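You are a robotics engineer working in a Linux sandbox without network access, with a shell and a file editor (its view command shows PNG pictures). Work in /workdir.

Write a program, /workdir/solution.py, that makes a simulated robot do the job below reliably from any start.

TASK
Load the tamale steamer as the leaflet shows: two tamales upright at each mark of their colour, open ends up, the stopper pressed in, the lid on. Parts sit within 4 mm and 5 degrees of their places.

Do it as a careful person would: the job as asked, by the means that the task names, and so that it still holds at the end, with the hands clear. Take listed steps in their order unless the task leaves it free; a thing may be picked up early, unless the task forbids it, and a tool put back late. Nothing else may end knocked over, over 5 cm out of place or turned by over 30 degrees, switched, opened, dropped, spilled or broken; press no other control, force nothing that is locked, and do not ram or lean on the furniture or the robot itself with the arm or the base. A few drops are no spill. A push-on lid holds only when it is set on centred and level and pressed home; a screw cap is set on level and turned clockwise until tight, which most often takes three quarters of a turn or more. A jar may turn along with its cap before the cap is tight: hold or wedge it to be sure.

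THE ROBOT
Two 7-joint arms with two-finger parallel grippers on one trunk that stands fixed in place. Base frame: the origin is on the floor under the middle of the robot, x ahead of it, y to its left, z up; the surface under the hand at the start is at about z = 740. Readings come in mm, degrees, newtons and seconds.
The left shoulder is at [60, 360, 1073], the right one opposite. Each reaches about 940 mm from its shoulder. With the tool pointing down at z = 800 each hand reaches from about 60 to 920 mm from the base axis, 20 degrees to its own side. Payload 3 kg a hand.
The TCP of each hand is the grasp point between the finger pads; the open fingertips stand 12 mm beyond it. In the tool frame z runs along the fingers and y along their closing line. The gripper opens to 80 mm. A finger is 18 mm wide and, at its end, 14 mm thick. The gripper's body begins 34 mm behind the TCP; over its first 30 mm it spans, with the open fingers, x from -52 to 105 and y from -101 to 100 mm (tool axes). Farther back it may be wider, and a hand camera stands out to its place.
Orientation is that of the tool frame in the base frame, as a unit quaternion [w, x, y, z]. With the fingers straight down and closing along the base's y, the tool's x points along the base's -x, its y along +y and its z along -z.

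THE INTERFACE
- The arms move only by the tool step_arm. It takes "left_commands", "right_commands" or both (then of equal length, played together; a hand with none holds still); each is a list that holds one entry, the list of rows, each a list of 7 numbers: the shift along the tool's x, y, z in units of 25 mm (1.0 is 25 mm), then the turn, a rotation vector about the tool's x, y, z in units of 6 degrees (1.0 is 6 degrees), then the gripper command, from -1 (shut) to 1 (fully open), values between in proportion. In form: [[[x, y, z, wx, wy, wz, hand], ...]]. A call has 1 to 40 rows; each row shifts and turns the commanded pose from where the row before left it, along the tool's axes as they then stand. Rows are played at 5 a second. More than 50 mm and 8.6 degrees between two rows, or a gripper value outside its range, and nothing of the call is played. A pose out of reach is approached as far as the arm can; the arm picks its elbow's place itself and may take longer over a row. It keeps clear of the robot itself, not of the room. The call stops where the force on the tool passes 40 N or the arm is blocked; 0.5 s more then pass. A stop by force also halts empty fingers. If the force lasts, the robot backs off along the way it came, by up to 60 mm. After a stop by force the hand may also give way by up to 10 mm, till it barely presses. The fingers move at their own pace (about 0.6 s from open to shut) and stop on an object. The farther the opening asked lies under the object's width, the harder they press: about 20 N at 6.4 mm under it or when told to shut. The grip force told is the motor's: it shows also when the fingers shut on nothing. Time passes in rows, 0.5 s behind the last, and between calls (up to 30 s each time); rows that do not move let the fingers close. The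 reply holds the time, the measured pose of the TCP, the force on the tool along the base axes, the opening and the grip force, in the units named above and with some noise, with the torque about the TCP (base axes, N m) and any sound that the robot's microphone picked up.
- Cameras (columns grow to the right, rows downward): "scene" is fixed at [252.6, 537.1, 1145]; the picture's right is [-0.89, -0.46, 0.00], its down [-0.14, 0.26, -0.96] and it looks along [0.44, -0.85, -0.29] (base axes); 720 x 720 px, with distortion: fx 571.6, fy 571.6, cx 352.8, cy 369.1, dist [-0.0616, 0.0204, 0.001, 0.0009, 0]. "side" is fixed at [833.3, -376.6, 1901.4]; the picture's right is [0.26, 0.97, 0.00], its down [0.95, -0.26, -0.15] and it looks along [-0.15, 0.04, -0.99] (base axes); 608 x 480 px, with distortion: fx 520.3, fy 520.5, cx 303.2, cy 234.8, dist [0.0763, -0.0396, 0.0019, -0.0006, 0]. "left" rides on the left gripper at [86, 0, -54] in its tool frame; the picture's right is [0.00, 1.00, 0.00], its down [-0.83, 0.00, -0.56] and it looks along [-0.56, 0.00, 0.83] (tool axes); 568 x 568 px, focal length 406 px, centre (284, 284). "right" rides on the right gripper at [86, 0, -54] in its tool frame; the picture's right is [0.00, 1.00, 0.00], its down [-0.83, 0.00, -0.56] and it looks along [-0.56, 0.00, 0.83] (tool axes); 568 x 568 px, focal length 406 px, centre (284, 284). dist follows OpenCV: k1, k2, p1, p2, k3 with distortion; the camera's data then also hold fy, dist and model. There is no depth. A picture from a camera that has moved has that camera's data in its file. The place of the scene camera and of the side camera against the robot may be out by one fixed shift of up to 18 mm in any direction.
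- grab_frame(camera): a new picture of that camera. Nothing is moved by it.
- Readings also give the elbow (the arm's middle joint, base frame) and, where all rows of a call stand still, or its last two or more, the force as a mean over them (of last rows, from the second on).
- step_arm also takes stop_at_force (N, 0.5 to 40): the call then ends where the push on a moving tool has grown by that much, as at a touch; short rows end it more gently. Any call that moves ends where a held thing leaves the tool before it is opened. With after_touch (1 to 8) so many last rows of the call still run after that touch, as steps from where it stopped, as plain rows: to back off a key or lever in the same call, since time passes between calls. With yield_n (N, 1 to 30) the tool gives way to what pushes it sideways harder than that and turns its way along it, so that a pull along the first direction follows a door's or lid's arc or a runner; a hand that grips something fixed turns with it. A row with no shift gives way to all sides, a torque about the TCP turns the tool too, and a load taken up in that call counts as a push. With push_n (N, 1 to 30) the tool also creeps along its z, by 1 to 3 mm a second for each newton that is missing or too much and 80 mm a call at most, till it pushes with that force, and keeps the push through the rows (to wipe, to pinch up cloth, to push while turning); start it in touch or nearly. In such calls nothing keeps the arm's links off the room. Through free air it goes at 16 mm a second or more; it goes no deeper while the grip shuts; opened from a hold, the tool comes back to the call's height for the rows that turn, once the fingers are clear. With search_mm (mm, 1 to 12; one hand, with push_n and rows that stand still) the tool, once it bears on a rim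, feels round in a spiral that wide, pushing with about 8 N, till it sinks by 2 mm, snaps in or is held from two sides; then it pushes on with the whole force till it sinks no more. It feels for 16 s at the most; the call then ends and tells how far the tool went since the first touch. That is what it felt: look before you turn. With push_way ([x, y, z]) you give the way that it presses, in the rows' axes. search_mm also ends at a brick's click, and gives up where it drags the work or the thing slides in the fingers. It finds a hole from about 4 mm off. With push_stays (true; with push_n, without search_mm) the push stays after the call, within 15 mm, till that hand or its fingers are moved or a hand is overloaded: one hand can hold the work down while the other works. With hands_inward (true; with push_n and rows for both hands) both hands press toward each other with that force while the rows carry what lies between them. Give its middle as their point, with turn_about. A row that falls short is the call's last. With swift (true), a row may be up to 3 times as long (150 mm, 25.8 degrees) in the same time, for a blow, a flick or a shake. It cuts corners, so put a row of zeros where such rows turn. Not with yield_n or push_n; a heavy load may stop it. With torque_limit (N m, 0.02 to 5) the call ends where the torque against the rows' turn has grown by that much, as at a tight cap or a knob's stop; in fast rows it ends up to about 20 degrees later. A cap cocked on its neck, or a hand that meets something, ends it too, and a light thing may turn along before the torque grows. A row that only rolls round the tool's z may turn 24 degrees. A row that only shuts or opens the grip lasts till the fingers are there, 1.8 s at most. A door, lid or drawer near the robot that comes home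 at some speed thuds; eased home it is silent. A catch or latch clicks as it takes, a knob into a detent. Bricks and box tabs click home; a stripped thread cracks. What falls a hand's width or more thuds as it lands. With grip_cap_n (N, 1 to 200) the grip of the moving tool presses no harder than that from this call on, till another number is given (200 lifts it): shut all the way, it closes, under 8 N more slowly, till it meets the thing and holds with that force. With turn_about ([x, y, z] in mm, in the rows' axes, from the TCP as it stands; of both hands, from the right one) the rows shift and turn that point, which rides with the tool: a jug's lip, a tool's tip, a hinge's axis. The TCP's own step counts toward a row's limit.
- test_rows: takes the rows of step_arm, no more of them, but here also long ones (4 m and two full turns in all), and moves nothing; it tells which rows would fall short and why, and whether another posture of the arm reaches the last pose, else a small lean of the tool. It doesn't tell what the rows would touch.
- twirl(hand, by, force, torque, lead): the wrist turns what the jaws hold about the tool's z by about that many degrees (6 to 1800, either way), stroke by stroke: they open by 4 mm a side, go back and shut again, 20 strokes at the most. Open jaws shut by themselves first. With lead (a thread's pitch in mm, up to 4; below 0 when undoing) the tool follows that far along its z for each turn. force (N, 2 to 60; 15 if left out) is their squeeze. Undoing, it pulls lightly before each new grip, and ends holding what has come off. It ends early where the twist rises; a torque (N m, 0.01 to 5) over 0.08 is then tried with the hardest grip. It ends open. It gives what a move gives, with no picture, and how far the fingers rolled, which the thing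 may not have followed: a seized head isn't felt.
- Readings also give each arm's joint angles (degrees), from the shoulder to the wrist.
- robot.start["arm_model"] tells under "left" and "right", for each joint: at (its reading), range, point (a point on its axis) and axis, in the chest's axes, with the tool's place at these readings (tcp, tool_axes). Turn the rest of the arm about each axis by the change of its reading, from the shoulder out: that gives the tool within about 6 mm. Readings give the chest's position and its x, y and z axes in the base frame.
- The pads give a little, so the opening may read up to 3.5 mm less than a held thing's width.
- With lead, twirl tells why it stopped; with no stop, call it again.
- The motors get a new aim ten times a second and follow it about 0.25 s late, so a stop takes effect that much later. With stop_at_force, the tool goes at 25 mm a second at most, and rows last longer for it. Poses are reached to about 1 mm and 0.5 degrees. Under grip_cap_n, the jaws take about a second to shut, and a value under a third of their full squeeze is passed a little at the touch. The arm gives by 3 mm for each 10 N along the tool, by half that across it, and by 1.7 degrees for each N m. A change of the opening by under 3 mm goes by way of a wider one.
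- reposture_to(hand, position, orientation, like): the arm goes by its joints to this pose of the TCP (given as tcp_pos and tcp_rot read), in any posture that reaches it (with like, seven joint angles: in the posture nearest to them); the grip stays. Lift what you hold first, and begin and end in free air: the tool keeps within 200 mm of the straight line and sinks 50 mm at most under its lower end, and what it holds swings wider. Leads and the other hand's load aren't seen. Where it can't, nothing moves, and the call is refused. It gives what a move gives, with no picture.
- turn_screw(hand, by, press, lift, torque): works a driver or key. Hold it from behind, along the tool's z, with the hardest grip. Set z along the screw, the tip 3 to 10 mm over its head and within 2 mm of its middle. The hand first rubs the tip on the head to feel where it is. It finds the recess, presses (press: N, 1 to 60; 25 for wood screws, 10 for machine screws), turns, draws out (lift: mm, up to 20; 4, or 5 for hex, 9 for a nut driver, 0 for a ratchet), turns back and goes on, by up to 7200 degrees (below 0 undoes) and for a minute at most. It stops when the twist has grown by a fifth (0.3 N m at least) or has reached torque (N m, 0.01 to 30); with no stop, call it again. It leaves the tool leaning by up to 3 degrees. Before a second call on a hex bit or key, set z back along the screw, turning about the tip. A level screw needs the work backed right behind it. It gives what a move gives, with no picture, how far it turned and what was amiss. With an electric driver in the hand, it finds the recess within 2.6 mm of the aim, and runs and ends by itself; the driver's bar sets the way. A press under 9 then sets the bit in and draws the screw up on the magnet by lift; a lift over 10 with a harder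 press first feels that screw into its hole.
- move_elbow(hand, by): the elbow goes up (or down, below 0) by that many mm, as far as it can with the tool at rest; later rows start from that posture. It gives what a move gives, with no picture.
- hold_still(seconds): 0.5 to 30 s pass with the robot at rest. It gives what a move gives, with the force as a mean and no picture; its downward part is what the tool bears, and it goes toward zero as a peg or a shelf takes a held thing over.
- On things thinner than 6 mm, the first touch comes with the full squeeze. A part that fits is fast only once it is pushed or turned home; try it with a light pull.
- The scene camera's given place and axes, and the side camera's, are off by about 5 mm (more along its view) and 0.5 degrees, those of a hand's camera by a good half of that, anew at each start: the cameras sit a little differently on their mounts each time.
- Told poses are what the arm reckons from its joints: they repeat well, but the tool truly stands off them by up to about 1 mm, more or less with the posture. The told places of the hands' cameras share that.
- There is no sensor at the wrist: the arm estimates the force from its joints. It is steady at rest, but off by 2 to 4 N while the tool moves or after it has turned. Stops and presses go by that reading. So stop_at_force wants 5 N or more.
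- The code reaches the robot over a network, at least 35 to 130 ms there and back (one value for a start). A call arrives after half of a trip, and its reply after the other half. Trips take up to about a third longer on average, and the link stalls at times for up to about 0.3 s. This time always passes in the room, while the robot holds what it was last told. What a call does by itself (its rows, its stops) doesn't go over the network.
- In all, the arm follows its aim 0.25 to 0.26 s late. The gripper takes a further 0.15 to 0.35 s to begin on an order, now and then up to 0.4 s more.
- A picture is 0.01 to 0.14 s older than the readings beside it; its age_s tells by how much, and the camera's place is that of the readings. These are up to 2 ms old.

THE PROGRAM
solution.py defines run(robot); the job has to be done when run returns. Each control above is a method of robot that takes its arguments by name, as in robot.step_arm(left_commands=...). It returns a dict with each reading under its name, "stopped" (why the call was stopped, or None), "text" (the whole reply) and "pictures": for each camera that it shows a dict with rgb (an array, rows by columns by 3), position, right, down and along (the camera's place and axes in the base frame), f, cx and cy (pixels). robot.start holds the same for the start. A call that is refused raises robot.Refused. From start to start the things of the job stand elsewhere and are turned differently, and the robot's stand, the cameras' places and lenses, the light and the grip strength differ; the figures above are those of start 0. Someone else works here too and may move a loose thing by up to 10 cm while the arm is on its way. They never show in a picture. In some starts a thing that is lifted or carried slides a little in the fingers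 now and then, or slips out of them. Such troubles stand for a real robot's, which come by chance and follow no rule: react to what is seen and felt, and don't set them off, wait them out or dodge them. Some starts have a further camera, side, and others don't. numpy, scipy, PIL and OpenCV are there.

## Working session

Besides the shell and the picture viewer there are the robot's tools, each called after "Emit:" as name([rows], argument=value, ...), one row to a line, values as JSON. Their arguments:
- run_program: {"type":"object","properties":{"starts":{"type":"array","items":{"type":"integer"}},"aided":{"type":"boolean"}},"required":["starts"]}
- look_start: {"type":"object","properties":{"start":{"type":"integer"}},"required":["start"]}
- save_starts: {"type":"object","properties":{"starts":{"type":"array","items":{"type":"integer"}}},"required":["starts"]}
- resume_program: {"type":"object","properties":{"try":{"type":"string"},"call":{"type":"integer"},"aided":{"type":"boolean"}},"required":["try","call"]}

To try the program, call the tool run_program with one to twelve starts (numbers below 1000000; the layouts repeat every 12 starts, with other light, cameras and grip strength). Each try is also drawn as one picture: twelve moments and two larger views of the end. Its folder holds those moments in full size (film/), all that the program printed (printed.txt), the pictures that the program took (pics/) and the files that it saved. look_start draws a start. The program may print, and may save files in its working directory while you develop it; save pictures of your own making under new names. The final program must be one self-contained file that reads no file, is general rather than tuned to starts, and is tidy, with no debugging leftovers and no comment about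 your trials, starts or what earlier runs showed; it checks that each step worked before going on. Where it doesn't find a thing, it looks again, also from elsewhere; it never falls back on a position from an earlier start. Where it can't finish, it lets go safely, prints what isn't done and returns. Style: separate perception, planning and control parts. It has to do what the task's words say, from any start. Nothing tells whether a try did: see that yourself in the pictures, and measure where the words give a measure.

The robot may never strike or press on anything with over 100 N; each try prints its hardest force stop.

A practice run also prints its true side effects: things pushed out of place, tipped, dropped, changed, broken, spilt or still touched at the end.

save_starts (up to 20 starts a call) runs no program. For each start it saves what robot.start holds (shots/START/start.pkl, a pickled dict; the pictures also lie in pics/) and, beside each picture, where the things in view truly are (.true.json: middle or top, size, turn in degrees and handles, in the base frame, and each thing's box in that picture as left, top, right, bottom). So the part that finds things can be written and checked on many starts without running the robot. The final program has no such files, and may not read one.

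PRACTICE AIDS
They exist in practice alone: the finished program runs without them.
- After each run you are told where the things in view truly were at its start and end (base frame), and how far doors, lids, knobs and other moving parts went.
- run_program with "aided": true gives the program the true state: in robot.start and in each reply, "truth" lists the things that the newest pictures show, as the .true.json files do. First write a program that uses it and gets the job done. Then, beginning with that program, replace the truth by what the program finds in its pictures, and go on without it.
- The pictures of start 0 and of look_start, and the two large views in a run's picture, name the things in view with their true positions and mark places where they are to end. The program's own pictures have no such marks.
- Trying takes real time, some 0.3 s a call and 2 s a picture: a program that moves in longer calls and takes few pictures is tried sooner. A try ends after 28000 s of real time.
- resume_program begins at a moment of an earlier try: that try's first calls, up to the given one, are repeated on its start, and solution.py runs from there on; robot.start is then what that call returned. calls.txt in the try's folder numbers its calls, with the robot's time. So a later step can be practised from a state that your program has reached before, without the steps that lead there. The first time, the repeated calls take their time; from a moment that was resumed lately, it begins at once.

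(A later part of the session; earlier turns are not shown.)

```bash
cd /workdir && cat src/50_plan.py src/60_control.py
```

```text
# ======================================================================================
# Planning
# ======================================================================================

HOME = {"left": Pose((420, 380, 1100), DOWN), "right": Pose((420, -400, 1100), DOWN)}
SEARCH_POSES = {
    "left": [Pose((620, 290, 1050), tool_axes(-70)), Pose((600, 60, 1060), tool_axes(-10)),
             Pose((430, 200, 1100), DOWN), Pose((720, 180, 1060), tool_axes(-120))],
    "right": [Pose((560, -580, 1080), DOWN), Pose((640, -250, 1100), DOWN),
              Pose((430, -150, 1100), DOWN), Pose((420, -520, 1100), tool_axes(0, -10)),
              Pose((700, -20, 1060), tool_axes(20)), Pose((760, -440, 1060), tool_axes(40))]}
# Places on the table where a part may be set down to be gripped anew, the handiest first.
STAGING = sorted((vec(x, y, TABLE) for x in (440, 500, 560) for y in range(-300, 101, 80)),
                 key=lambda spot: apart(spot, (500, -70)))

# Where a divider changes hands, and the two hands' poses on it.
HANDOVER = upright(vec(590, -10, 940), -50)
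DIVIDER_END_GRIP = Pose((-78, 0, 26), tool_axes(0, 28))
DIVIDER_TOP_GRIP = Pose((16, 0, 37), tool_axes(180))

Grasp = namedtuple("Grasp", "hand opening widths")


class Thing:
    """A part on the table, in a hand or in the pot; pose is None while it isn't found."""

    def __init__(self, part, pose=None):
        self.part, self.pose, self.seated = part, pose, False

    @property
    def skin(self):
        """Points on its surface, in its own frame."""
        rings = [ring(solid.half[0], side * solid.half[2], 24) + solid.centre
                 for solid in self.part.solids if solid.round for side in (-1, 1)]
        return np.vstack(rings or [piece.corners for piece in self.part.shape[-1:]])

    def distances(self, points):
        """Signed distance of each point from it."""
        local, nearest = self.pose.inverse().apply(points), np.inf
        for solid in self.part.solids:
            beyond = abs(local - solid.centre) - solid.half
            if solid.round:
                radial = np.hypot(*(local - solid.centre)[:, :2].T) - solid.half[0]
                beyond = np.stack([radial, beyond[:, 2]], 1)
            nearest = np.minimum(nearest, np.linalg.norm(np.maximum(beyond, 0), axis=1)
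                                 + np.minimum(beyond.max(1), 0))
        return nearest


def hand_yaw(hand):
    return wrap(bearing(hand.R[:, 1]) - 90)


class ArmModel:
    """One arm's kinematics, to tell which poses it reaches with joint travel to spare."""

    def __init__(self, start, side):
        model = start["arm_model"][side]
        chest = Pose(start["chest position"], np.transpose(start["chest axes"]))
        self.points = chest.apply(model["point"])
        self.axes = np.array([unit(chest.R @ axis) for axis in model["axis"]])
        self.tool = chest * Pose(model["tcp"], np.transpose(model["tool_axes"]))
        self.angles = vec(*model["at"])
        self.low, self.high = np.transpose(model["range"]) + vec(5, -5)[:, None]
        self.low[2:4], self.high[2:4] = (-45, 36), (45, 158)
        self.shoulder = self.points[0]

    def forward(self, angles):
        motion, points, axes = Pose(np.zeros(3)), [], []
        turns = turn(self.axes * (angles - self.angles)[:, None])
        for point, axis, R in zip(self.points, self.axes, turns):
            points.append(motion.apply(point))
            axes.append(motion.R @ axis)
            motion = motion * Pose(point - R @ point, R)
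        return motion * self.tool, np.array(points), np.array(axes)

    def yaw_in_range(self, hand):
        """The hand's yaw, counted so that it lies within the last joint's travel."""
        sense = -np.sign(self.axes[6] @ self.tool.R[:, 2])
        middle = bearing(hand.p - self.shoulder) + sense * (self.low[6] + self.high[6]) / 2
        return middle + wrap(hand_yaw(hand) - middle)

    def solve(self, hand):
        """Elbow-up joint angles and joint positions for a hand pose, or None."""
        azimuth = bearing(hand.p - self.shoulder)
        roll = (azimuth - self.yaw_in_range(hand)) * np.sign(self.axes[6] @ self.tool.R[:, 2])
        angles = vec(azimuth * np.sign(self.axes[0, 2]), 15, 0, 120, 0, 45, roll)
        for _ in range(25):
            tool, points, axes = self.forward(angles)
            error = np.concatenate([(hand.p - tool.p) / 300, np.radians(turn_vector(hand.R @ tool.R.T))])
            if norm(error) < 0.003:
                return angles, points
            slopes = np.hstack([np.cross(axes, tool.p - points) / 300, axes])
            step = np.degrees(slopes @ np.linalg.solve(slopes.T @ slopes + 0.002 * np.eye(6), error))
            angles = np.clip(angles + step / max(1, abs(step).max() / 25), self.low, self.high)
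        return None


class Planner:
    """Chooses hand poses and routes for one arm among the known things."""

    def __init__(self, model, things):
        self.model, self.things = model, things

    def distances(self, points, ignore):
        found = [t.distances(points) for t in self.things if t.pose and t is not ignore and not t.seated]
        return np.min(found + [np.full(len(points), np.inf)], axis=0)

    def room(self, hand, gap, thing=None, grip=None):
        """Clearance of the hand from all but this thing; with a grip, of the held thing too."""
        points = hand.apply(np.vstack([PALM, *on_both_fingers(FINGER, gap)]))
        if points[:, 2].min() < TABLE + 1.5:
            return -np.inf
        if grip:
            points = np.vstack([points, (hand * grip).apply(thing.skin)])
        return self.distances(points, thing).min()

    def reaches(self, hand):
        """Whether the arm gets there with its wrist and forearm in free air."""
        solution = self.model.solve(hand)
        if solution is None:
            return False
        elbow, wrist, last = solution[1][[3, 5, 6]]
        spine = np.vstack([np.linspace(elbow, wrist, 6), np.linspace(last, hand.apply(Z * -130), 3)])
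        return min(self.distances(spine, None).min(), spine[:, 2].min() - TABLE) > 62

    def feasible(self, hands, gap, thing=None, grip=None, least=2.0, ample=12.0):
        """Indices of the usable hand poses: those with ample room in their order, then tighter ones."""
        rooms = np.minimum([self.room(hand, gap, thing, grip) for hand in hands], ample)
        for index in np.argsort(-rooms, kind="stable"):
            if rooms[index] >= least and self.reaches(hands[index]):
                yield index

    def first(self, hands, *arguments, **options):
        return next((hands[i] for i in self.feasible(hands, *arguments, **options)), None)

    def viewpoint(self, target, distance, yaw):
        """A hand pose that shows the target from nearly overhead, clear of the fingers."""
        hands = [aim_camera(target, distance + farther, tool_axes(yaw + swing, pitch), 8)
                 for pitch, farther, swing in product((0, 15, 30), (0, 90), (0, 40, -40, 90, -90))]
        return self.first(hands, 80, least=20, ample=20)

    def line(self, start, goal):
        """Poses along a straight line, turning the way that the wrist can."""
        yaws = [self.model.yaw_in_range(hand) for hand in (start, goal)]
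        first, last = (turn(Z * -yaw) @ hand.R for yaw, hand in zip(yaws, (start, goal)))
        lean = turn_vector(first.T @ last)
        count = max(norm(goal.p - start.p) / 38, np.hypot(yaws[1] - yaws[0], norm(lean)) / 7.5)
        return [Pose(start.p + (goal.p - start.p) * t,
                     turn(Z * np.interp(t, (0, 1), yaws)) @ first @ turn(lean * t))
                for t in np.linspace(0, 1, int(count) + 2)[1:]]

    def route(self, start, goal, gap, thing=None, grip=None):
        """The lowest clear way: straight, round the robot's side of the pot, or over things."""
        margin = min(25, *(self.room(hand, gap, thing, grip) - 2 for hand in (start, goal)))
        for height in np.arange(min(start.p[2], goal.p[2]), 1130, 35):
            up, over = (hand.at_height(max(hand.p[2], height)) for hand in (start, goal))
            direct = self.line(up, over)
            middle = direct[len(direct) // 2]
            front = middle + X * min(0, 500 - middle.p[0])
            for way in (direct, self.line(up, front) + self.line(front, over)):
                if all(self.room(hand, gap, thing, grip) >= margin for hand in way):
                    return [up, *way, goal]
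        up, over = start.at_height(1130), goal.at_height(1130)
        return [up, *self.line(up, over), goal]

    def grasps(self, thing, candidates):
        """The usable ones among grasps of one opening."""
        if candidates:
            hands = [grasp.hand for grasp in candidates]
            yield from (candidates[i] for i in self.feasible(hands, candidates[0].opening, thing))

    def staging(self, thing, grip, tilt, yaws, spots=STAGING):
        """A hand pose that rests the held thing on a free spot, its axis at the given tilt."""
        hands = []
        for spot, yaw in product(spots, yaws):
            R = attitude(grip, tilt, yaw)
            lowest = (Pose(np.zeros(3), R) * grip).apply(thing.skin)[:, 2].min()
            hands.append(Pose(at_height(spot - R @ grip.p, TABLE - lowest), R))
        return self.first(hands, 80, thing, grip, least=15, ample=45)


def aim_camera(target, distance, R, above=0.0):
    """Hand pose with the target at this distance, that many degrees above the picture's middle."""
    sight = turn(Y * (above - 34.3)) @ Z
    return Pose(target - R @ (vec(86, 0, -54) + sight * distance), R)


def attitude(grip, tilt, yaw):
    """Hand orientation at this yaw that brings a held thing's axis to the given tilt."""
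    axis = DOWN @ grip.R[:, 2]
    forward = np.degrees(np.arctan2(axis[0], axis[2]))
    return tool_axes(yaw, min((wrap(forward - side * tilt) for side in (1, -1)), key=abs))


def around(yaw, step=20):
    """All headings, those nearest to yaw first."""
    return [yaw + offset for offset in sorted(range(-180, 180, step), key=abs)]


def posture(pose):
    return "standing" if pose.tilt < 35 else "lying" if pose.tilt < 145 else "inverted"


def grasps_at(point, yaws, pitches, opening, widths):
    return [Grasp(Pose(point, tool_axes(yaw, pitch)), opening, widths)
            for pitch, yaw in product(pitches, yaws)]


def tamale_moves(pose):
    """Ways onward for a tamale, best first: grasps, and the tilt to set it down at (None: load)."""
    along = bearing(pose.R[:, 2])
    if posture(pose) == "standing":
        return [(grasps_at(pose.apply(Z * 50), (pose.yaw, pose.yaw + 180), (0,), 52, (27, 34)), None),
                (grasps_at(pose.apply(Z * 42), around(pose.yaw, 30), (0,), 62, (27, 46)), 0)]
    if posture(pose) == "inverted":
        return [(grasps_at(pose.apply(Z * -10), around(pose.yaw + 90, 90), (50,), 62, (27, 46)), 90),
                (grasps_at(pose.apply(Z * -42), around(pose.yaw, 30), (0,), 62, (27, 46)), 180)]
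    level = abs(pose.tilt - 90) < 4
    return [(grasps_at(pose.apply(Z * 10) + Z * 2, (along,) * level, (-40,), 60, (27, 46)), 0),
            *[([grasp for shift in (0, 14, -14, 28, -28)
                for grasp in grasps_at(pose.apply(Z * shift) + Z * 7, (along, along + 180),
                                       (0, 18, -18), opening, (27, 46))], 90) for opening in (54, 47)]]


def stopper_moves(pose):
    """Ways onward for the stopper; the hand must lean to pass it between filler and pot."""
    cap, plug, along = (23, 29), (17, 29), bearing(pose.R[:, 2])
    if posture(pose) == "standing":
        return [(grasps_at(pose.p + Z * 11, around(40), (35,), 46, cap), None),
                (grasps_at(pose.p + Z * 11, around(40), (0, 18), 42, cap), 0)]
    if posture(pose) == "inverted":
        return [(grasps_at(pose.p + Z * 12, around(60), (36,), 46, plug), 96),
                (grasps_at(pose.p + Z * 11, around(40), (0, 18), 42, plug), 180)]
    point = pose.apply(Z * 8) + Z * 3
    return [(grasps_at(point, (along,), (-46,), 46, cap), None),
            (grasps_at(point, (along, along + 180), (0, 18, -18), 42, cap), 90)]


def knob_grasps(thing, yaw, pitches):
    """Grasps of the rack's or the lid's knob, square to the part even if it lies askew."""
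    height, opening, widths = (57, 46, (12, 18)) if thing.part is RACK else (46, 56, (27, 35))
    lean = turn(unit(np.cross(Z, thing.pose.R[:, 2])) * thing.pose.tilt)
    return [grasp._replace(hand=Pose(grasp.hand.p, lean @ grasp.hand.R))
            for grasp in grasps_at(thing.pose.apply(Z * height), around(yaw), pitches, opening, widths)]


def seating_pose(seat, grip, yaw):
    """Hand pose at about this yaw that holds a gripped part upright with its origin at the seat."""
    level = Pose(np.zeros(3)) * grip.inverse()
    return upright(seat, yaw - hand_yaw(level)) * grip.inverse()


def tamale_seats(pot, diagonals):
    """The two places at each of these marks, spread slightly to leave room for a finger."""
    return [(pot * upright(np.zeros(3), diagonal) * Pose((TAMALE_SEAT + Y * 1.3) * vec(1, side, 1)))
            for diagonal in diagonals for side in (1, -1)]


# ======================================================================================
# Control
# ======================================================================================


class Trouble(Exception):
    """A step didn't go as planned."""


class FellShort(Trouble):
    """The arm couldn't follow to the pose that was asked."""


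class Slipped(Trouble):
    """The held thing has left the fingers."""


class Arm:
    """Moves one hand, keeps track of what it holds and takes its pictures."""

    def __init__(self, robot, side, readings, things):
        self.robot, self.side, self.readings = robot, side, readings
        self.planner = Planner(ArmModel(robot.start, side), things)
        self.opening, self.thing, self.grip, self.grip_gap = 80.0, None, None, 0.0
        picture = robot.start["pictures"][side]
        on_hand = self.pose.inverse() * camera_pose(picture)
        self.camera = Camera(on_hand, table_tint([picture]), np.zeros(6))
        view = View(picture, self.camera, self.pose.p, self.gap)
        fit([view], [], view.hand, np.zeros(6), 30, calibrate=True)
        self.camera = self.camera._replace(mount=view.mount)

    def reading(self, name):
        return self.readings[f"{self.side}_{name}"]

    @property
    def pose(self):
        w, *xyz = self.reading("tcp_rot")
        return Pose(self.reading("tcp_pos"), Rotation.from_quat([*xyz, w]).as_matrix())

    @property
    def gap(self):
        return self.reading("finger_gap")

    def note(self, reply):
        """Takes in a reply; tells whether the call ended at a touch."""
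        self.readings.update(reply)
        stopped = reply["stopped"] or ""
        if self.thing:
            self.thing.pose = self.pose * self.grip
            if "left the tool" in stopped or self.gap < self.grip_gap / 2 - 2:
                name, self.thing, self.grip = self.thing.part.name, None, None
                raise Slipped(f"the {name} slipped out of the {self.side} hand")
        if stopped and "as was asked" not in stopped:
            raise Trouble(f"the {self.side} arm was stopped: {stopped}")
        return bool(stopped)

    def play(self, steps, **options):
        """Plays steps (shift and turn in the tool's axes); tells whether a touch ended them."""
        rows = [[*map(float, step / vec(25, 25, 25, 6, 6, 6)), self.opening / 40 - 1] for step in steps]
        return any(self.note(self.robot.step_arm(**{f"{self.side}_commands": [rows[i:i + 40]]}, **options))
                   for i in range(0, len(rows), 40))

    def move(self, *way, stride=40.0, rest=0, **options):
        """Goes through these poses, at most stride mm a row; tells whether a touch stopped it."""
        here, steps = self.pose, []
        for goal in way:
            change = here.inverse() * goal
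            swing = turn_vector(change.R)
            count = int(np.ceil(max(norm(change.p) / stride, norm(swing) / 8) - 1e-6))
            steps += [np.concatenate([turn(-swing * i / count) @ change.p, swing]) / count
                      for i in range(count)]
            here = goal
        if self.play(steps + [np.zeros(6)] * rest, **options):
            return True
        miss = self.pose.inverse() * here
        if norm(miss.p) > 8 or norm(turn_vector(miss.R)) > 4:
            raise FellShort(f"the {self.side} hand fell {norm(miss.p):.0f} mm short of its aim")
        return False

    def settle(self, goal):
        """Trims away what is left of the distance to a pose."""
        for _ in range(4):
            miss = self.pose.inverse() * goal
            swing = turn_vector(miss.R)
            if norm(miss.p) < 0.6 and norm(swing) < 0.35:
                break
            self.play([0.6 * np.concatenate([miss.p, swing]), np.zeros(6)])

    def travel(self, goal, rest=0):
        """Goes to a pose by a clear route, untwisting the arm if that stops it on the way."""
        def follow_route():
            gap = max(self.gap, self.opening)
            self.move(*self.planner.route(self.pose, goal, gap, self.thing, self.grip), rest=rest)

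        try:
            follow_route()
        except FellShort:
            if not self.twisted():
                raise
            self.untwist()
            follow_route()

    def feel(self, goal, force, stride=5.0):
        """Goes toward a pose until something resists; returns the distance that is left."""
        with suppress(FellShort):
            if not self.move(goal, stride=stride, rest=1, stop_at_force=force):
                return 0.0
        return norm(goal.p - self.pose.p)

    def rise(self, by, stride=40.0):
        self.move(self.pose + Z * by, stride=stride)

    def set_jaws(self, opening):
        self.opening = min(opening, 80.0)
        self.play([np.zeros(6)])

    def close_on(self, thing, widths):
        """Grips a thing and checks by the finger gap that it is between the pads."""
        self.set_jaws(0)
        if not widths[0] <= self.gap <= widths[1]:
            raise Trouble(f"the fingers closed to {self.gap:.0f} mm, not on the {thing.part.name}")
        grip = self.pose.inverse() * thing.pose
        self.thing, self.grip, self.grip_gap = thing, grip, self.gap

    def release(self, clearance):
        self.thing = self.grip = None
        self.set_jaws(self.gap + clearance)

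    def wait(self, seconds):
        self.note(self.robot.hold_still(seconds=seconds))

    def look(self, goal=None):
        """A picture from the given pose, or from where the hand rests."""
        if goal:
            self.opening = self.opening if self.thing else 80.0
            self.travel(goal, rest=2)
        picture = self.robot.grab_frame(camera=self.side)["pictures"][self.side]
        return View(picture, self.camera, self.pose.p, self.gap)

    def park(self):
        """Takes the empty hand out of the way."""
        if self.thing is None and norm(self.pose.p - HOME[self.side].p) > 20:
            self.travel(HOME[self.side])
        if self.twisted():
            self.untwist()

    def twisted(self):
        """Whether the elbow has swung aside or the wrist has flipped over."""
        angles = self.reading("joint angles")
        return abs(angles[2]) > 45 or abs(angles[4]) > 110

    def untwist(self):
        """Brings the elbow up and the wrist back, in free air high over the table."""
        clear = self.pose.at_height(max(self.pose.p[2], 1080))
        with suppress(FellShort):
            self.move(clear)
        solution = self.planner.model.solve(clear) or self.planner.model.solve(HOME[self.side])
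        x, y, z, w = map(float, Rotation.from_matrix(clear.R).as_quat())
        self.note(self.robot.reposture_to(hand=self.side, position=clear.p.tolist(),
                                          orientation=[w, x, y, z], like=solution[0].tolist()))
```

```bash
cd /workdir && cat src/70_job.py
```

```text
# ======================================================================================
# The job
# ======================================================================================

ATTEMPTS = 4
SURE = {"stopper": 0.75, "disc": 0.7, "tamale": 0.68, "divider": 0.55}
VIEW_DISTANCE = {"stopper": 200, "disc": 310, "tamale": 220, "divider": 270}
SLIDE = vec(5, 1, 5, 1, 6, 1)


class Job:
    """The leaflet's steps, each checked by sight and repeated if it went wrong."""

    def __init__(self, robot):
        self.robot = robot
        self.pot, self.stopper, self.rack, self.lid = map(Thing, (POT, STOPPER, RACK, LID))
        self.wide, self.narrow, self.holder = map(Thing, (WIDE_DIVIDER, NARROW_DIVIDER, HOLDER))
        self.tray = Thing(None)
        self.tamales = [Thing(part) for part in (GREEN_TAMALE, CORN_TAMALE) for _ in range(4)]
        self.things = [self.pot, self.stopper, self.rack, self.lid, self.wide, self.narrow,
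                       self.holder, self.tray, *self.tamales]
        readings = dict(robot.start)
        self.left, self.right = (Arm(robot, side, readings, self.things) for side in ("left", "right"))
        self.marks = {}

    def steps(self):
        yield "finding the pot and the parts", self.survey
        yield "stopper", self.fit_stopper
        yield "rack", lambda: self.fit_disc(self.rack)
        yield "wide divider", lambda: self.fit_divider(self.wide)
        yield "narrow divider", lambda: self.fit_divider(self.narrow)
        for part, index in product((GREEN_TAMALE, CORN_TAMALE), range(4)):
            yield f"{part.name} {index + 1}", lambda p=part, i=index: self.load_tamale(p, i)
        yield "lid", lambda: self.fit_disc(self.lid)

    def attempt(self, name, step):
        for _ in range(ATTEMPTS):
            try:
                step()
                return True
            except (Trouble, self.robot.Refused) as trouble:
                print(f"{name}: {trouble}")
                self.make_safe(keep=True)
        return False

    def make_safe(self, keep=False):
        """Sets down what the hands hold and takes them clear."""
        for arm in (self.left, self.right):
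            try:
                if arm.thing is None and arm.opening == 0:
                    arm.release(16 if arm.gap > 3 else 0)
                if arm.pose.p[2] < 1000:
                    in_pot = self.pot.pose and apart(arm.pose.p, self.pot.pose.p) < 100
                    arm.rise(1015 - arm.pose.p[2] if in_pot else 50, stride=12)
                if arm.thing and not (keep and arm.thing.part.kind == "divider"):
                    tilt = {"standing": 0, "lying": 90, "inverted": 180}[posture(arm.thing.pose)]
                    self.set_down(arm, tilt)
                arm.park()
            except (Trouble, self.robot.Refused) as trouble:
                print(f"clearing the {arm.side} hand: {trouble}")

    # ---- Looking -----------------------------------------------------------------------

    def survey(self):
        self.left.park()
        self.find_dividers()
        views = [self.right.look(pose) for pose in SEARCH_POSES["right"][:3]]
        self.tray.part, self.tray.pose = find_tray(views[0]) or (None, None)
        for thing in self.tamales:
            thing.pose = self.pick_out(thing, views[0])
        for thing in (self.stopper, self.rack, self.lid):
            thing.pose = self.pick_out(thing, views[2]) or self.pick_out(thing, views[1])
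        self.pot.pose = find_pot(views[1]) or self.search(self.right, self.pot)
        self.calibrate()

    def find_dividers(self):
        for pose in SEARCH_POSES["left"]:
            view = self.left.look(pose)
            for thing in (self.narrow, self.wide):
                thing.pose = thing.pose or self.pick_out(thing, view)
            if self.narrow.pose and self.wide.pose:
                middle = at_height((self.narrow.pose.p + self.wide.pose.p) / 2, TABLE)
                self.holder.pose = upright(middle, self.narrow.pose.yaw)
                break
        self.left.park()

    def calibrate(self):
        """Views of the empty pot from several sides fix its place and the right camera's mount."""
        centre = self.pot.pose.p
        views = [self.right.look(Pose(at_height(centre, 1025) - heading(yaw) * back, tool_axes(yaw)))
                 for yaw, back in ((160, 20), (80, 20), (0, 50))]
        found = fit(views, POT.shape + POT_FILLER + POT_FLOOR, self.pot.pose,
                    vec(30, 30, 2, 0, 0, 30), 12, calibrate=True)
        if found.support < 0.6:
            raise Trouble("the pot's outline doesn't match the pictures")
        self.pot.pose = found.pose
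        self.right.camera = self.right.camera._replace(mount=views[0].mount)
        self.marks = dict(zip((GREEN_TAMALE.name, CORN_TAMALE.name), read_marks(views, found.pose)))

    def pick_out(self, thing, view):
        """The thing's pose in a picture, leaving aside others of its kind that are known."""
        if thing is self.pot:
            return find_pot(view, thing.pose)
        if thing.part.name not in view.finds:
            view.finds[thing.part.name] = find_all(thing.part, view, SURE[thing.part.kind])
        twins = [t.pose.p for t in self.things if t.part is thing.part and t is not thing and t.pose]
        poses = [pose for _, pose in view.finds[thing.part.name]
                 if all(apart(pose.p, twin) > 25 for twin in twins)]
        if thing.pose and twins:
            poses.sort(key=lambda pose: apart(pose.p, thing.pose.p))
        return poses[0] if poses else None

    def other(self, arm):
        return self.left if arm is self.right else self.right

    def search(self, arm, thing):
        """Looks over the table for a thing, with this hand first and then with the other."""
        for looker in (arm, self.other(arm)):
            self.other(looker).park()
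            poses = SEARCH_POSES[looker.side]
            if thing.pose:
                poses = sorted(poses, key=lambda pose: apart(pose.p, thing.pose.p))
            for pose in poses:
                found = self.pick_out(thing, looker.look(pose))
                if found:
                    return found
        raise Trouble(f"the {thing.part.name} is nowhere to be seen")

    def locate(self, arm, thing, yaw):
        """Takes a close look at a thing, following it if it has moved."""
        for _ in range(4):
            expected = thing.pose = thing.pose or self.search(arm, thing)
            self.other(arm).park()
            target = at_height(expected.p, np.clip(expected.p[2], TABLE + 15, TABLE + 52))
            viewpoint = arm.planner.viewpoint(target, VIEW_DISTANCE[thing.part.kind], yaw)
            if viewpoint is None:
                raise Trouble(f"the {arm.side} hand can't get a view of the {thing.part.name}")
            view = arm.look(viewpoint)
            score, pose = refine(thing.part, [view], expected)
            if score < SURE[thing.part.kind] or expected.p[2] > TABLE + 60:
                pose = self.pick_out(thing, view)
            if pose and apart(pose.p, expected.p) < 30:
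                thing.pose = pose
                return view
            thing.pose = pose or self.search(arm, thing)
        raise Trouble(f"the {thing.part.name} can't be made out")

    def look_into_pot(self):
        """A picture from straight above the pot; follows the pot if it has shifted."""
        self.left.park()
        for _ in range(3):
            hand = aim_camera(self.pot.pose.p, 355, tool_axes(120, -30), 4.3)
            view = self.right.look(hand)
            before, seen = self.pot.pose, find_pot(view, self.pot.pose)
            self.pot.pose = seen or self.search(self.right, self.pot)
            if seen and apart(seen.p, before.p) < 15:
                return view
        raise Trouble("the pot can't be made out")

    def seat_of(self, thing):
        return self.pot.pose * SEATS[thing.part.name]

    def measure_grip(self, arm, views, least=0.45):
        """Finds how the held thing really sits in the fingers."""
        found = max((fit(views, arm.thing.part.shape, arm.pose * arm.grip, SLIDE, reach, arm.pose)
                     for reach in (8, 24)), key=lambda f: f.support)
        if found.support < least:
            raise Trouble(f"the {arm.thing.part.name} can't be made out in the hand")
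        arm.thing.pose, arm.grip = found.pose, arm.pose.inverse() * found.pose

    def view_from_the_side(self):
        """The left camera's picture of what hangs over the pot, registered on the pot's rim."""
        target = self.pot.pose.p + Z * (POT_HEIGHT + 45)
        view = self.left.look(aim_camera(target, 340, tool_axes(-68, 44), 3))
        rim = fit([view], POT.shape, self.pot.pose, vec(5, 5, 5, 0, 0, 0), 10)
        if rim.support < 0.3 or norm(rim.pose.p - self.pot.pose.p) > 6:
            raise Trouble("the pot isn't where it was")
        view.eye = view.eye + (self.pot.pose.p - rim.pose.p)
        view.hide_hand(self.right.pose, self.right.gap)
        return view

    # ---- Handling ----------------------------------------------------------------------

    def pick(self, arm, thing, grasp, lift=45):
        arm.opening = grasp.opening
        arm.travel(grasp.hand + Z * 45)
        if arm.feel(grasp.hand, 8) > 3:
            raise Trouble(f"the fingers met something on the way to the {thing.part.name}")
        arm.settle(grasp.hand)
        arm.close_on(thing, grasp.widths)
        arm.rise(lift, stride=15)

    def set_down(self, arm, tilt, yaws=None):
        """Rests the held thing on a free spot of the table, its axis at the given tilt."""
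        thing = arm.thing
        hand = arm.planner.staging(thing, arm.grip, tilt, yaws or around(hand_yaw(arm.pose), 30))
        if hand is None:
            raise Trouble(f"there is no room to set the {thing.part.name} down")
        arm.travel(hand + Z * 35)
        if not arm.feel(hand + Z * 8, 7):
            arm.feel(hand - Z * 8, 5, stride=2)
        arm.release(30)
        arm.move(arm.pose + arm.pose.R[:, 2] * -45, arm.pose + arm.pose.R[:, 2] * -45 + Z * 45)

    def work_into_hand(self, thing, moves_of):
        """Sets a thing down and grips it anew until the right hand holds it ready for loading."""
        arm = self.right
        for _ in range(6):
            if arm.twisted():
                arm.park()
            yaw = hand_yaw(moves_of(thing.pose)[-1][0][0].hand) if thing.pose else 0
            self.locate(arm, thing, yaw)
            grasp, tilt = self.choose_move(thing, moves_of(thing.pose))
            self.pick(arm, thing, grasp, 45 if tilt is None else 55)
            if tilt is None:
                return
            self.set_down(arm, tilt, (115, 135, 95) if tilt == 0 else (60, 80, 40))
        raise Trouble(f"the {thing.part.name} doesn't come to stand upright")

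    def choose_move(self, thing, moves):
        for candidates, tilt in moves:
            for grasp in self.right.planner.grasps(thing, candidates):
                return grasp, tilt
        raise Trouble(f"the {thing.part.name} lies where the hand can't grip it")

    def lower_into_pot(self, yaw):
        """Lowers the held rack, divider or lid as far as the hand can follow, and lets go."""
        arm, thing = self.right, self.right.thing
        rim = self.pot.pose.p[2] + POT_HEIGHT
        for _ in range(3):
            seat = self.seat_of(thing).p
            above = Z * (rim + 22 - seat[2] - thing.skin[:, 2].min())
            arm.travel(seating_pose(seat, arm.grip, yaw) + above, rest=2)
            self.measure_grip(arm, [self.view_from_the_side(), arm.look()], 0.35)
            hand = seating_pose(seat, arm.grip, yaw)
            arm.move(hand + above - Z * 14, stride=8, rest=1)
            arm.settle(hand + above - Z * 14)
            if thing is self.lid:
                short = arm.feel(hand - Z * 8, 10, stride=1.5) - 8
            else:
                short = arm.feel(hand + Z * (rim + 3.5 - hand.apply(PALM)[:, 2].min()), 7, stride=4)
            if short < 3:
                arm.release(14)
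                arm.move(arm.pose + Z * 30, stride=8)
                arm.rise(50)
                return
            arm.move(hand + above, stride=10)
        raise Trouble(f"the {thing.part.name} catches on the pot")

    # ---- The leaflet's steps -----------------------------------------------------------

    def fit_stopper(self):
        arm, thing = self.right, self.stopper
        self.work_into_hand(thing, stopper_moves)
        seat, outward = self.seat_of(thing).p, -self.pot.pose.R[:, 0]
        hands = [seating_pose(seat, arm.grip, self.pot.pose.yaw + swing) for swing in (0, 15, -15, 28, -28)]
        hand = next((h for h in hands if arm.planner.model.solve(h)), hands[0])
        arm.travel(hand + outward * 60 + Z * 45)
        arm.move(hand + outward * 8 + Z * 26, rest=2)
        view = arm.look()
        self.measure_grip(arm, [view])
        seen = fit([view], POT_FILLER, self.pot.pose, vec(2, 2, 1, 0, 0, 0), 8)
        if seen.support < 0.5:
            raise Trouble("the filler isn't where it was")
        hand = seating_pose(seen.pose.apply(SEATS["stopper"].p), arm.grip, hand_yaw(hand))
        arm.move(hand + Z * 17, rest=1)
        arm.settle(hand + Z * 17)
        try:
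            arm.feel(hand - Z * 9, 18, stride=1.5)
        finally:
            arm.release(14)
        arm.move(hand + outward * 45 + Z * 45, rest=2)
        found = fit([arm.look()], STOPPER.shape, self.seat_of(thing), vec(3, 3, 5, 3, 3, 0), 14)
        self.accept(thing, found)

    def accept(self, thing, found):
        miss = found.pose.p - self.seat_of(thing).p
        print("accept", thing.part.name, miss, found.pose.tilt, found.support, found.seen)
        thing.pose, thing.seated = found.pose, True

    def fit_disc(self, thing):
        arm = self.right
        for _ in range(3):
            grasp = None
            if thing.pose is None or any(arm.planner.grasps(thing, knob_grasps(thing, 45, (0,)))):
                self.locate(arm, thing, 45)
                grasp = next(arm.planner.grasps(thing, knob_grasps(thing, 45, (0,))), None)
            if grasp:
                break
            self.bring_nearer(thing)
        else:
            raise Trouble(f"the {thing.part.name} stays out of reach")
        self.pick(arm, thing, grasp)
        self.lower_into_pot(self.pot.pose.yaw + 55)
        if thing is self.lid:
            self.left.park()
            view = arm.look(arm.planner.viewpoint(self.seat_of(thing).p, 290, 60))
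        else:
            view = self.look_into_pot()
        self.accept(thing, fit([view], thing.part.shape, self.seat_of(thing), vec(5, 5, 8, 5, 5, 0), 10))

    def bring_nearer(self, thing):
        """The left hand fetches the rack or lid, first drawing it within its own reach."""
        arm = self.left
        shoulder = arm.planner.model.shoulder
        for _ in range(4):
            yaw = bearing(thing.pose.p - shoulder)
            self.locate(arm, thing, yaw)
            grasp = next(arm.planner.grasps(thing, knob_grasps(thing, yaw, (15, 30))), None)
            if grasp:
                self.pick(arm, thing, grasp)
                self.set_down(arm, 0, (-60, -40, -80))
                return
            self.drag(arm, thing, yaw)

    def drag(self, arm, thing, yaw):
        hands = [Pose(thing.pose.p - heading(yaw + swing) * radius + Z * 34, tool_axes(yaw, pitch))
                 for radius, pitch, swing in product((72, 88), (30, 38), (12, 0))]
        hand = arm.planner.first(hands, 0, thing)
        if hand is None:
            raise Trouble(f"the {thing.part.name} is out of reach")
        arm.opening = 0.0
        arm.travel(hand + Z * 25 - heading(yaw) * 30)
        arm.move(hand + Z * 18)
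        arm.feel(hand - Z * 20, 6, stride=2)
        distance = np.clip(apart(thing.pose.p, arm.planner.model.shoulder) - 825, 30, 110)
        stroke = np.concatenate([arm.pose.R.T @ heading(170) * 4, np.zeros(3)])
        arm.play([np.zeros(6)] * 5 + [stroke] * int(distance / 4), push_n=8,
                 push_way=(-arm.pose.R[2]).tolist())
        arm.move(arm.pose + Z * 60 - heading(yaw) * 20)

    def fit_divider(self, thing):
        if self.right.thing is not thing:
            if self.left.thing is not thing:
                self.draw_from_holder(thing)
            self.hand_over(thing)
        self.lower_into_pot(self.seat_of(thing).yaw)
        view = self.look_into_pot()
        self.accept(thing, fit([view], thing.part.shape, self.seat_of(thing), vec(3, 3, 3, 0, 0, 3), 6))

    def draw_from_holder(self, thing):
        self.locate(self.left, thing, wrap(thing.pose.yaw, 180) + (35 if thing is self.wide else -45))
        thing.pose = upright(thing.pose.p, wrap(thing.pose.yaw, 180))
        grasp = Grasp(thing.pose * DIVIDER_END_GRIP, 24, (0, 3))
        if not any(self.left.planner.grasps(thing, [grasp])):
            raise Trouble(f"the {thing.part.name} stands where the hand can't grip it")
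        self.pick(self.left, thing, grasp, 50)

    def hand_over(self, thing):
        """The left hand presents a divider, and the right hand takes it by its top edge."""
        left, right = self.left, self.right
        left.travel(HANDOVER * left.grip.inverse(), rest=2)
        view = right.look(aim_camera(HANDOVER.apply(X * 25), 280, tool_axes(HANDOVER.yaw + 108, 20)))
        view.hide_hand(left.pose, left.gap)
        self.measure_grip(left, [view], 0.6)
        hand = thing.pose * DIVIDER_TOP_GRIP
        right.opening = 30.0
        right.move(*right.planner.line(right.pose, hand + HANDOVER.R[:, 0] * 60 + Z * 35), hand + Z * 25)
        if right.feel(hand, 8) > 3:
            raise Trouble(f"the fingers met the {thing.part.name}'s edge")
        right.settle(hand)
        right.close_on(thing, (0, 3))
        left.release(30)
        left.move(left.pose - HANDOVER.R[:, 0] * 70 + Z * 70)

    def load_tamale(self, part, index):
        arm = self.right
        waiting = [t for t in self.tamales if t.part is part and not t.seated]
        thing = min(waiting, key=lambda t: apart(t.pose.p, STAGING[0]) if t.pose else np.inf)
        self.work_into_hand(thing, tamale_moves)
        seat = tamale_seats(self.pot.pose, self.marks[part.name])[index]
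        yaw = 90 + wrap(seat.yaw - 90, 180)
        for _ in range(3):
            self.measure_grip(arm, [arm.look(seating_pose(seat.p, arm.grip, yaw) + Z * 145)])
            hand = seating_pose(seat.p, arm.grip, yaw)
            arm.move(hand + Z * 114, stride=12, rest=1)
            arm.settle(hand + Z * 114)
            if not arm.feel(hand + Z * 8, 7):
                break
            arm.move(hand + Z * 145, stride=10)
        else:
            raise Trouble(f"something is in the {part.name}'s way")
        arm.settle(hand + Z * 8)
        arm.feel(hand - Z * 5, 5, stride=1.5)
        arm.release(3.6)
        arm.move(hand + Z * 34, stride=6)
        arm.rise(50)
        thing.seated = True
        self.look_into_pot()


def run(robot):
    job = Job(robot)
    steps = list(job.steps())
    while steps and job.attempt(*steps[0]):
        steps.pop(0)
    job.make_safe()
    print("Not done: " + ", ".join(name for name, _ in steps) if steps else "The steamer is loaded.")
```

```bash
cd /workdir && cat src/90_dev.py; cat tmp/lib.py; cat tmp/mkresume.py; cat tmp/p.sh; cat tmp/ed.py; ls; ls runs 2>/dev/null
```

```text
# ---- DEV ----
import pickle as _pk, traceback as _tb, sys as _sys
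np.set_printoptions(precision=1, suppress=True)
LOG = []; _S = {'n': 0, 'truth': []}
_NAMES = {'stopper': 'stopper', 'rack': 'steaming rack', 'lid': 'steamer lid', 'wide divider': 'wide', 'narrow divider': 'narrow', 'banana leaf tamale': 'banana', 'corn husk tamale': 'corn husk'}
def _say(*a): print('  [%d %.0f]' % (_S['n'], _S.get('t', 0)), *a)
def _vs(thing):
    part, pose = thing.part, thing.pose
    c = pose.apply(Z * {'rack': 29, 'lid': 26}.get(part.name, 0))
    T = [t for t in _S['truth'] or [] if _NAMES[part.name] in t['name']]
    s = '%s %s yaw %.0f tilt %.1f' % (part.name[:6], c, pose.yaw, pose.tilt)
    if T:
        t = min(T, key=lambda t: norm(t['centre'] - c)); s += ' %s %s (%s %s)' % ('ERR' if norm(c - t['centre']) > 3.2 else 'err', c - t['centre'], t['yaw'], t['tilt'])
    return s
class _Robot:
    def __init__(s, r): s.r = r; s.start = r.start; s.Refused = r.Refused
    def __getattr__(s, k):
        def f(**kw):
            r = getattr(s.r, k)(**kw); _S['n'] += 1; _S['t'] = r.get('t', _S.get('t', 0))
            if k == 'grab_frame': _S['truth'] = r.get('truth')
            else:
                ex = [l[:110] for l in r['text'].split('\n') if not l.startswith(('left_', 'right_', 'chest', 't:', 'truth')) and 'joints allow' not in l and 'as was asked' not in l and 'stops so far' not in l]
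                h = 'left' if 'left_commands' in kw or kw.get('hand') == 'left' else 'right'
                if ex or k == 'reposture_to': _say('!!', k, h, r[h + '_tcp_pos'], np.round(r[h + '_joint angles']), ex)
            return r
        return f
def _wrap(cls, name, after):
    old = getattr(cls, name)
    def new(self, *a, **k):
        r = old(self, *a, **k); after(self, r, *a, **k); return r
    setattr(cls, name, new)
def _looked(arm, v, *a, **k):
    st = [f.name for f in _tb.extract_stack() if f.name not in ('new', '_looked', '<lambda>', '<listcomp>')]
    LOG.append(dict(label=st[-1], step=_S.get('step'), n=_S['n'], cams={a.side: (a.camera.on_hand.p, a.camera.on_hand.R, a.camera.tint, a.camera.mount) for a in (_S['job'].left, _S['job'].right)}, cam=arm.side, truth=_S['truth'], camera=(arm.camera.on_hand.p, arm.camera.on_hand.R, arm.camera.tint, arm.camera.mount),
        things=[(t.part.name, t.pose.p, t.pose.R, t.seated) for t in arm.planner.things if t.pose], read={k: x for k, x in arm.readings.items() if k.startswith(('left_', 'right_'))}))
_wrap(Arm, 'look', _looked)
_wrap(Job, 'locate', lambda j, r, arm, t, *a: ('ERR' in _vs(t) or refine(t.part, [r], t.pose, 2)[0] < .76) and _say('locate', _vs(t), 'score %.2f' % refine(t.part, [r], t.pose, 2)[0]))
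_wrap(Job, 'measure_grip', lambda j, r, arm, views, *a: _say('grip', _vs(arm.thing), arm.grip.p, 'sup %.2f' % fit(views, arm.thing.part.shape, arm.thing.pose, np.zeros(6), 0).support))
0 and _wrap(Arm, 'close_on', lambda a, r, t, w: t.part.kind != 'tamale' and _say('close', t.part.name, a.gap, np.round(a.reading('joint angles'))))
_wrap(Job, 'calibrate', lambda j, r: _say('pot', j.pot.pose.p, round(j.pot.pose.yaw, 1), j.right.camera.mount, j.marks.values(), [t.part.name for t in j.things if t.part and not t.pose]))
_wrap(Job, 'look_into_pot', lambda j, r, *a: _say('pot', j.pot.pose.p, round(j.pot.pose.yaw, 1)))
def _seats(j, r, *a):
    out = []
    for t in _S['truth'] or []:
        if 'tamale' in t['name'] and apart(t['centre'], j.pot.pose.p) < 100:
            s = min([j.pot.pose * upright(Z * 0, d) * Pose(TAMALE_SEAT * vec(1, k, 1), np.diag([1, k, 1])) for d in DIAGONALS for k in (1, -1)], key=lambda s: norm(s.p - t['centre']))
            out.append('%s y%.0f t%s' % (s.inverse().apply(t['centre'])[:2], wrap(t['yaw'] - s.yaw, 180), t['tilt']))
    if out: _say('seats', *out)
_wrap(Job, 'look_into_pot', _seats)
_att = Job.attempt
def _attempt(j, name, step):
    _S['step'] = name; _S['job'] = j; _say('STEP', name)
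    return _att(j, name, step)
Job.attempt = _attempt
STATE = None
_init = Job.__init__
def _init2(j, robot):
    if STATE:
        _S['n'] = STATE['n']; robot.start = dict(robot.start); robot.start.setdefault('arm_model', STATE['arm_model'])
        if 'left_tcp_pos' not in robot.start: robot.start.update(robot.hold_still(seconds=.5))
        robot.start['pictures'] = {c: robot.grab_frame(camera=c)['pictures'][c] for c in ('left', 'right')}
    _init(j, robot); _S['job'] = j
    if STATE:
        for a in (j.left, j.right):
            c = STATE['cams'][a.side]; a.camera = Camera(Pose(c[0], c[1]), c[2], c[3])
        j.tray.part = Part('tray', 'fixture', 'blue', [], [Solid(Z * 6, vec(150, 150, 6))])
        free = list(j.things)
        for n, p, R, seated in STATE['things']:
            t = next(t for t in free if t.part.name == n); free.remove(t); t.pose, t.seated = Pose(p, R), seated
        j.marks = {GREEN_TAMALE.name: [135, 315], CORN_TAMALE.name: [45, 225]}
        st = list(j.steps()); j.steps = lambda: st[[n for n, _ in st].index(STATE['step']):]
Job.__init__ = _init2
_run = run
def run(robot):
    try: _run(_Robot(robot))
    except Exception: _tb.print_exc(file=_sys.stdout)
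    _pk.dump(LOG, open('log.pkl', 'wb')); print('\n' * 2500)
import glob,json,pickle,os,sys
for _f in sorted(glob.glob('/workdir/src/[0-8]*.py')): exec(compile(open(_f).read(),_f,'exec'))
np.set_printoptions(precision=2,suppress=True,linewidth=170)
from data import shots,tr
from geo import load,grid
def q2R(q): return Rotation.from_quat([*q[1:],q[0]]).as_matrix()
MOUNT={}; TINT={}
if os.path.exists('/workdir/tmp/mounts.pkl'): MOUNT=pickle.load(open('/workdir/tmp/mounts.pkl','rb'))
CONST=Pose([86,0,-54],turn(turn_vector(np.array([[0,-.826,-.5636],[1,0,0],[0,-.5636,.826]]))))
def V(e,hide=True):
    run=e['file'].split('/')[-3]; h=e['cam']; r=e['read']
    if 'camera' in e:
        c=e['camera']; v=View(load(e['file']),Camera(Pose(c[0],c[1]),c[2],c[3]),r[h+'_tcp_pos'],r[h+'_finger_gap']); v.e=e
        v.things=[(n,Pose(p,R),s) for n,p,R,s in e['things']]; v.th={n:p for n,p,s in v.things}; return v
    if (run,h) not in TINT: TINT[run,h]=table_tint([load(s['file']) for s in shots(run) if s['cam']==h][:2])
    v=View(load(e['file']),Camera(CONST,TINT[run,h],MOUNT.get((run,h),np.zeros(6))),r[h+'_tcp_pos'],r[h+'_finger_gap']); v.e=e; return v
def views(run,label,hide=True): return [V(e,hide) for e in shots(run,label)]
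def draw(v,items=(),sc=1,crop=None,size=450):
    im=v.rgb[...,::-1].astype(np.uint8).copy(); o=np.zeros(2)
    edge=v.clear^ndimage.binary_erosion(v.clear); im[edge]=(255,255,0)
    if crop:
        px=np.vstack([v.project(p.apply(q.corners)) for s,p in items for q in s]).clip(0,567); c=(px.max(0)+px.min(0))/2; w=(px.max(0)-px.min(0)).max()+24; o=c-w/2; sc=size/w
    else: size=int(568*sc)
    im=cv2.warpAffine(im,np.array([[sc,0,-o[0]*sc],[0,sc,-o[1]*sc]]),(size,size),flags=cv2.INTER_CUBIC)
    for s,p in items:
        P,n,off,st,_=match_outline(v,s,p,2.5)
        for u,g in zip((v.project(P)-o)*sc,(abs(off)<1.3)&(st>.02)): cv2.circle(im,(int(u[0]*8),int(u[1]*8)),6,(0,255,0) if g else (255,0,255),-1,cv2.LINE_AA,3)
    return im
def ortho(v,pose,x0,y0,w,h,s,step=10):
    A,B=np.meshgrid(x0+np.arange(int(w*s))/s,y0+np.arange(int(h*s))/s)
    uv=v.project(pose.apply(np.stack([A,B,0*A],-1))).astype(np.float32)
    return grid(cv2.remap(v.rgb,uv,None,cv2.INTER_CUBIC).clip(0,255).astype(np.uint8)[...,::-1].copy(),s,x0,y0,step)
def mont(ims,cols,out='m.png'):
    H=max(i.shape[0] for i in ims); W=max(i.shape[1] for i in ims)
    ims=[cv2.copyMakeBorder(i,0,H-i.shape[0],0,W-i.shape[1],0) for i in ims]
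    while len(ims)%cols: ims.append(ims[0]*0)
    cv2.imwrite('/workdir/tmp/'+out,np.vstack([np.hstack(ims[i:i+cols]) for i in range(0,len(ims),cols)]))
RUNS=['007_start0','008_start14','008_start21']
from scipy.optimize import least_squares
def sdist(v,corners,px):
    H=cv2.convexHull(v.project(corners).astype(np.float32),returnPoints=False)[:,0]; H=v.project(corners)[H]
    d=np.roll(H,-1,0)-H; L=np.hypot(*d.T); k=L>1e-3; n=d[k][:,::-1]*[1,-1]/L[k,None]
    return ((px[:,None]-H[k][None])*n).sum(2).max(1)
def tune(make,x,sig,samples,rounds=(6,4,3,2.5)):
    # samples: list of [views,pose,spread]; make(x,view)->shape
    x=np.array(x,float); x0=x.copy(); sig=np.broadcast_to(np.array(sig,float),x.shape)
    for w in rounds:
        obs=[]
        for s in samples:
            o=[]
            for v in s[0]:
                sh=make(x,v); keep=v.clear.copy()
                for i,pc in enumerate(sh):
                    P,n,off,st,_=match_outline(v,[pc],s[1],w); k=st>.02
                    if k.any(): o.append((v,i,(v.project(P)+n*off[:,None])[k]))
                    if pc.hides: v.hide(s[1].apply(pc.corners))
                v.clear=keep
            obs.append(o)
        def res(x,s,o,d):
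            pose=Pose(s[1].p+d[:3],turn(d[3:])@s[1].R); sh={id(v):make(x,v) for v in s[0]}
            return np.concatenate([sdist(v,pose.apply(sh[id(v)][i].corners),px) for v,i,px in o])
        n=len(x); N=n+6*len(samples); Js=[];rs=[]
        for k,(s,o) in enumerate(zip(samples,obs)):
            r=res(x,s,o,np.zeros(6)); J=np.zeros((len(r),N))
            for i in range(n): J[:,i]=(res(x+np.eye(n)[i]*.02,s,o,np.zeros(6))-r)/.02*sig[i]
            for i in range(6):
                if s[2][i]: J[:,n+6*k+i]=(res(x,s,o,np.eye(6)[i]*.02)-r)/.02*s[2][i]
            Js.append(J); rs.append(r)
        J=np.vstack(Js); r=np.concatenate(rs); d=np.zeros(N); pr=np.concatenate([(x-x0)/sig,np.zeros(N-n)])
        for t in (1,.5,.3,.25,.25):
            Wt=J.T/(1+((r+J@d)/(w*t))**2)**2*.1; d=-np.linalg.solve(Wt@J+np.eye(N),Wt@r+pr)
        x=x+d[:n]*sig
        for k,s in enumerate(samples):
            e=d[n+6*k:n+6*k+6]*s[2]; s[1]=Pose(s[1].p+e[:3],turn(e[3:])@s[1].R)
    print('tuned',x.round(2).tolist(),'med',np.median(abs(r+J@d)).round(2)); return x
# mkresume.py RUN CALL [extra.py] : builds solution.py with the job state of that moment
import sys,pickle,os
run,call=sys.argv[1],int(sys.argv[2])
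L=pickle.load(open(f'/workdir/runs/{run}/log.pkl','rb')); st=pickle.load(open('/workdir/shots/1/start.pkl','rb'))
e=([e for e in L if e['n']>=call] or L[-1:])[0]
S=dict(arm_model=st['arm_model'],cams={x['cam']:x['camera'] for x in L},things=e['things'],step=e['step'],n=call)
S['cams'].update(e.get('cams',{}))
open('/workdir/tmp/state.py','w').write('\nSTATE = _pk.loads(%r)\n'%pickle.dumps(S)+(open(sys.argv[3]).read() if len(sys.argv)>3 else ''))
os.system('/workdir/build.sh tmp/state.py'); print(e['n'],e['step'])
#!/bin/sh
# p.sh RUN [grep pattern]
for d in /workdir/runs/$1*; do echo "== $d"; grep -v '^$' $d/printed.txt | grep -E "${2:-.}" | cut -c1-${3:-200}; done
import glob
def sub(old,new,count=1):
    hits=[f for f in sorted(glob.glob('/workdir/src/*.py')) if old in open(f).read()]
    assert len(hits)==1,(hits,old[:70])
    s=open(hits[0]).read(); assert count==0 or s.count(old)==count,(s.count(old),old[:70]); open(hits[0],'w').write(s.replace(old,new))
def redef(name,new,indent=''):
    import re
    pat=re.compile(r'^'+indent+r'def '+name+r'\(.*?(?=^\n+(?:'+('    |' if indent else '')+r')\S|^\n*\Z)',re.S|re.M)
    hits=[f for f in sorted(glob.glob('/workdir/src/[0-8]*.py')) if pat.search(open(f).read())]
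    assert len(hits)==1,(hits,name)
    s=open(hits[0]).read(); assert len(pat.findall(s))==1,name
    open(hits[0],'w').write(pat.sub(lambda m:new.strip('\n')+'\n' if new.strip() else '',s))
__pycache__
build.sh
pics
runs
shots
solution.py
src
start0
tmp
002_start0
003_start1
004_start1
005_start1
006_start1
007_start0
008_start14
008_start16
008_start21
010_start0
010_start14
010_start21
011_start0
011_start14
011_start21
012_start0
012_start14
012_start21
013_start14
013_start21
014_start14
014_start21
015_start14
016_start14
```

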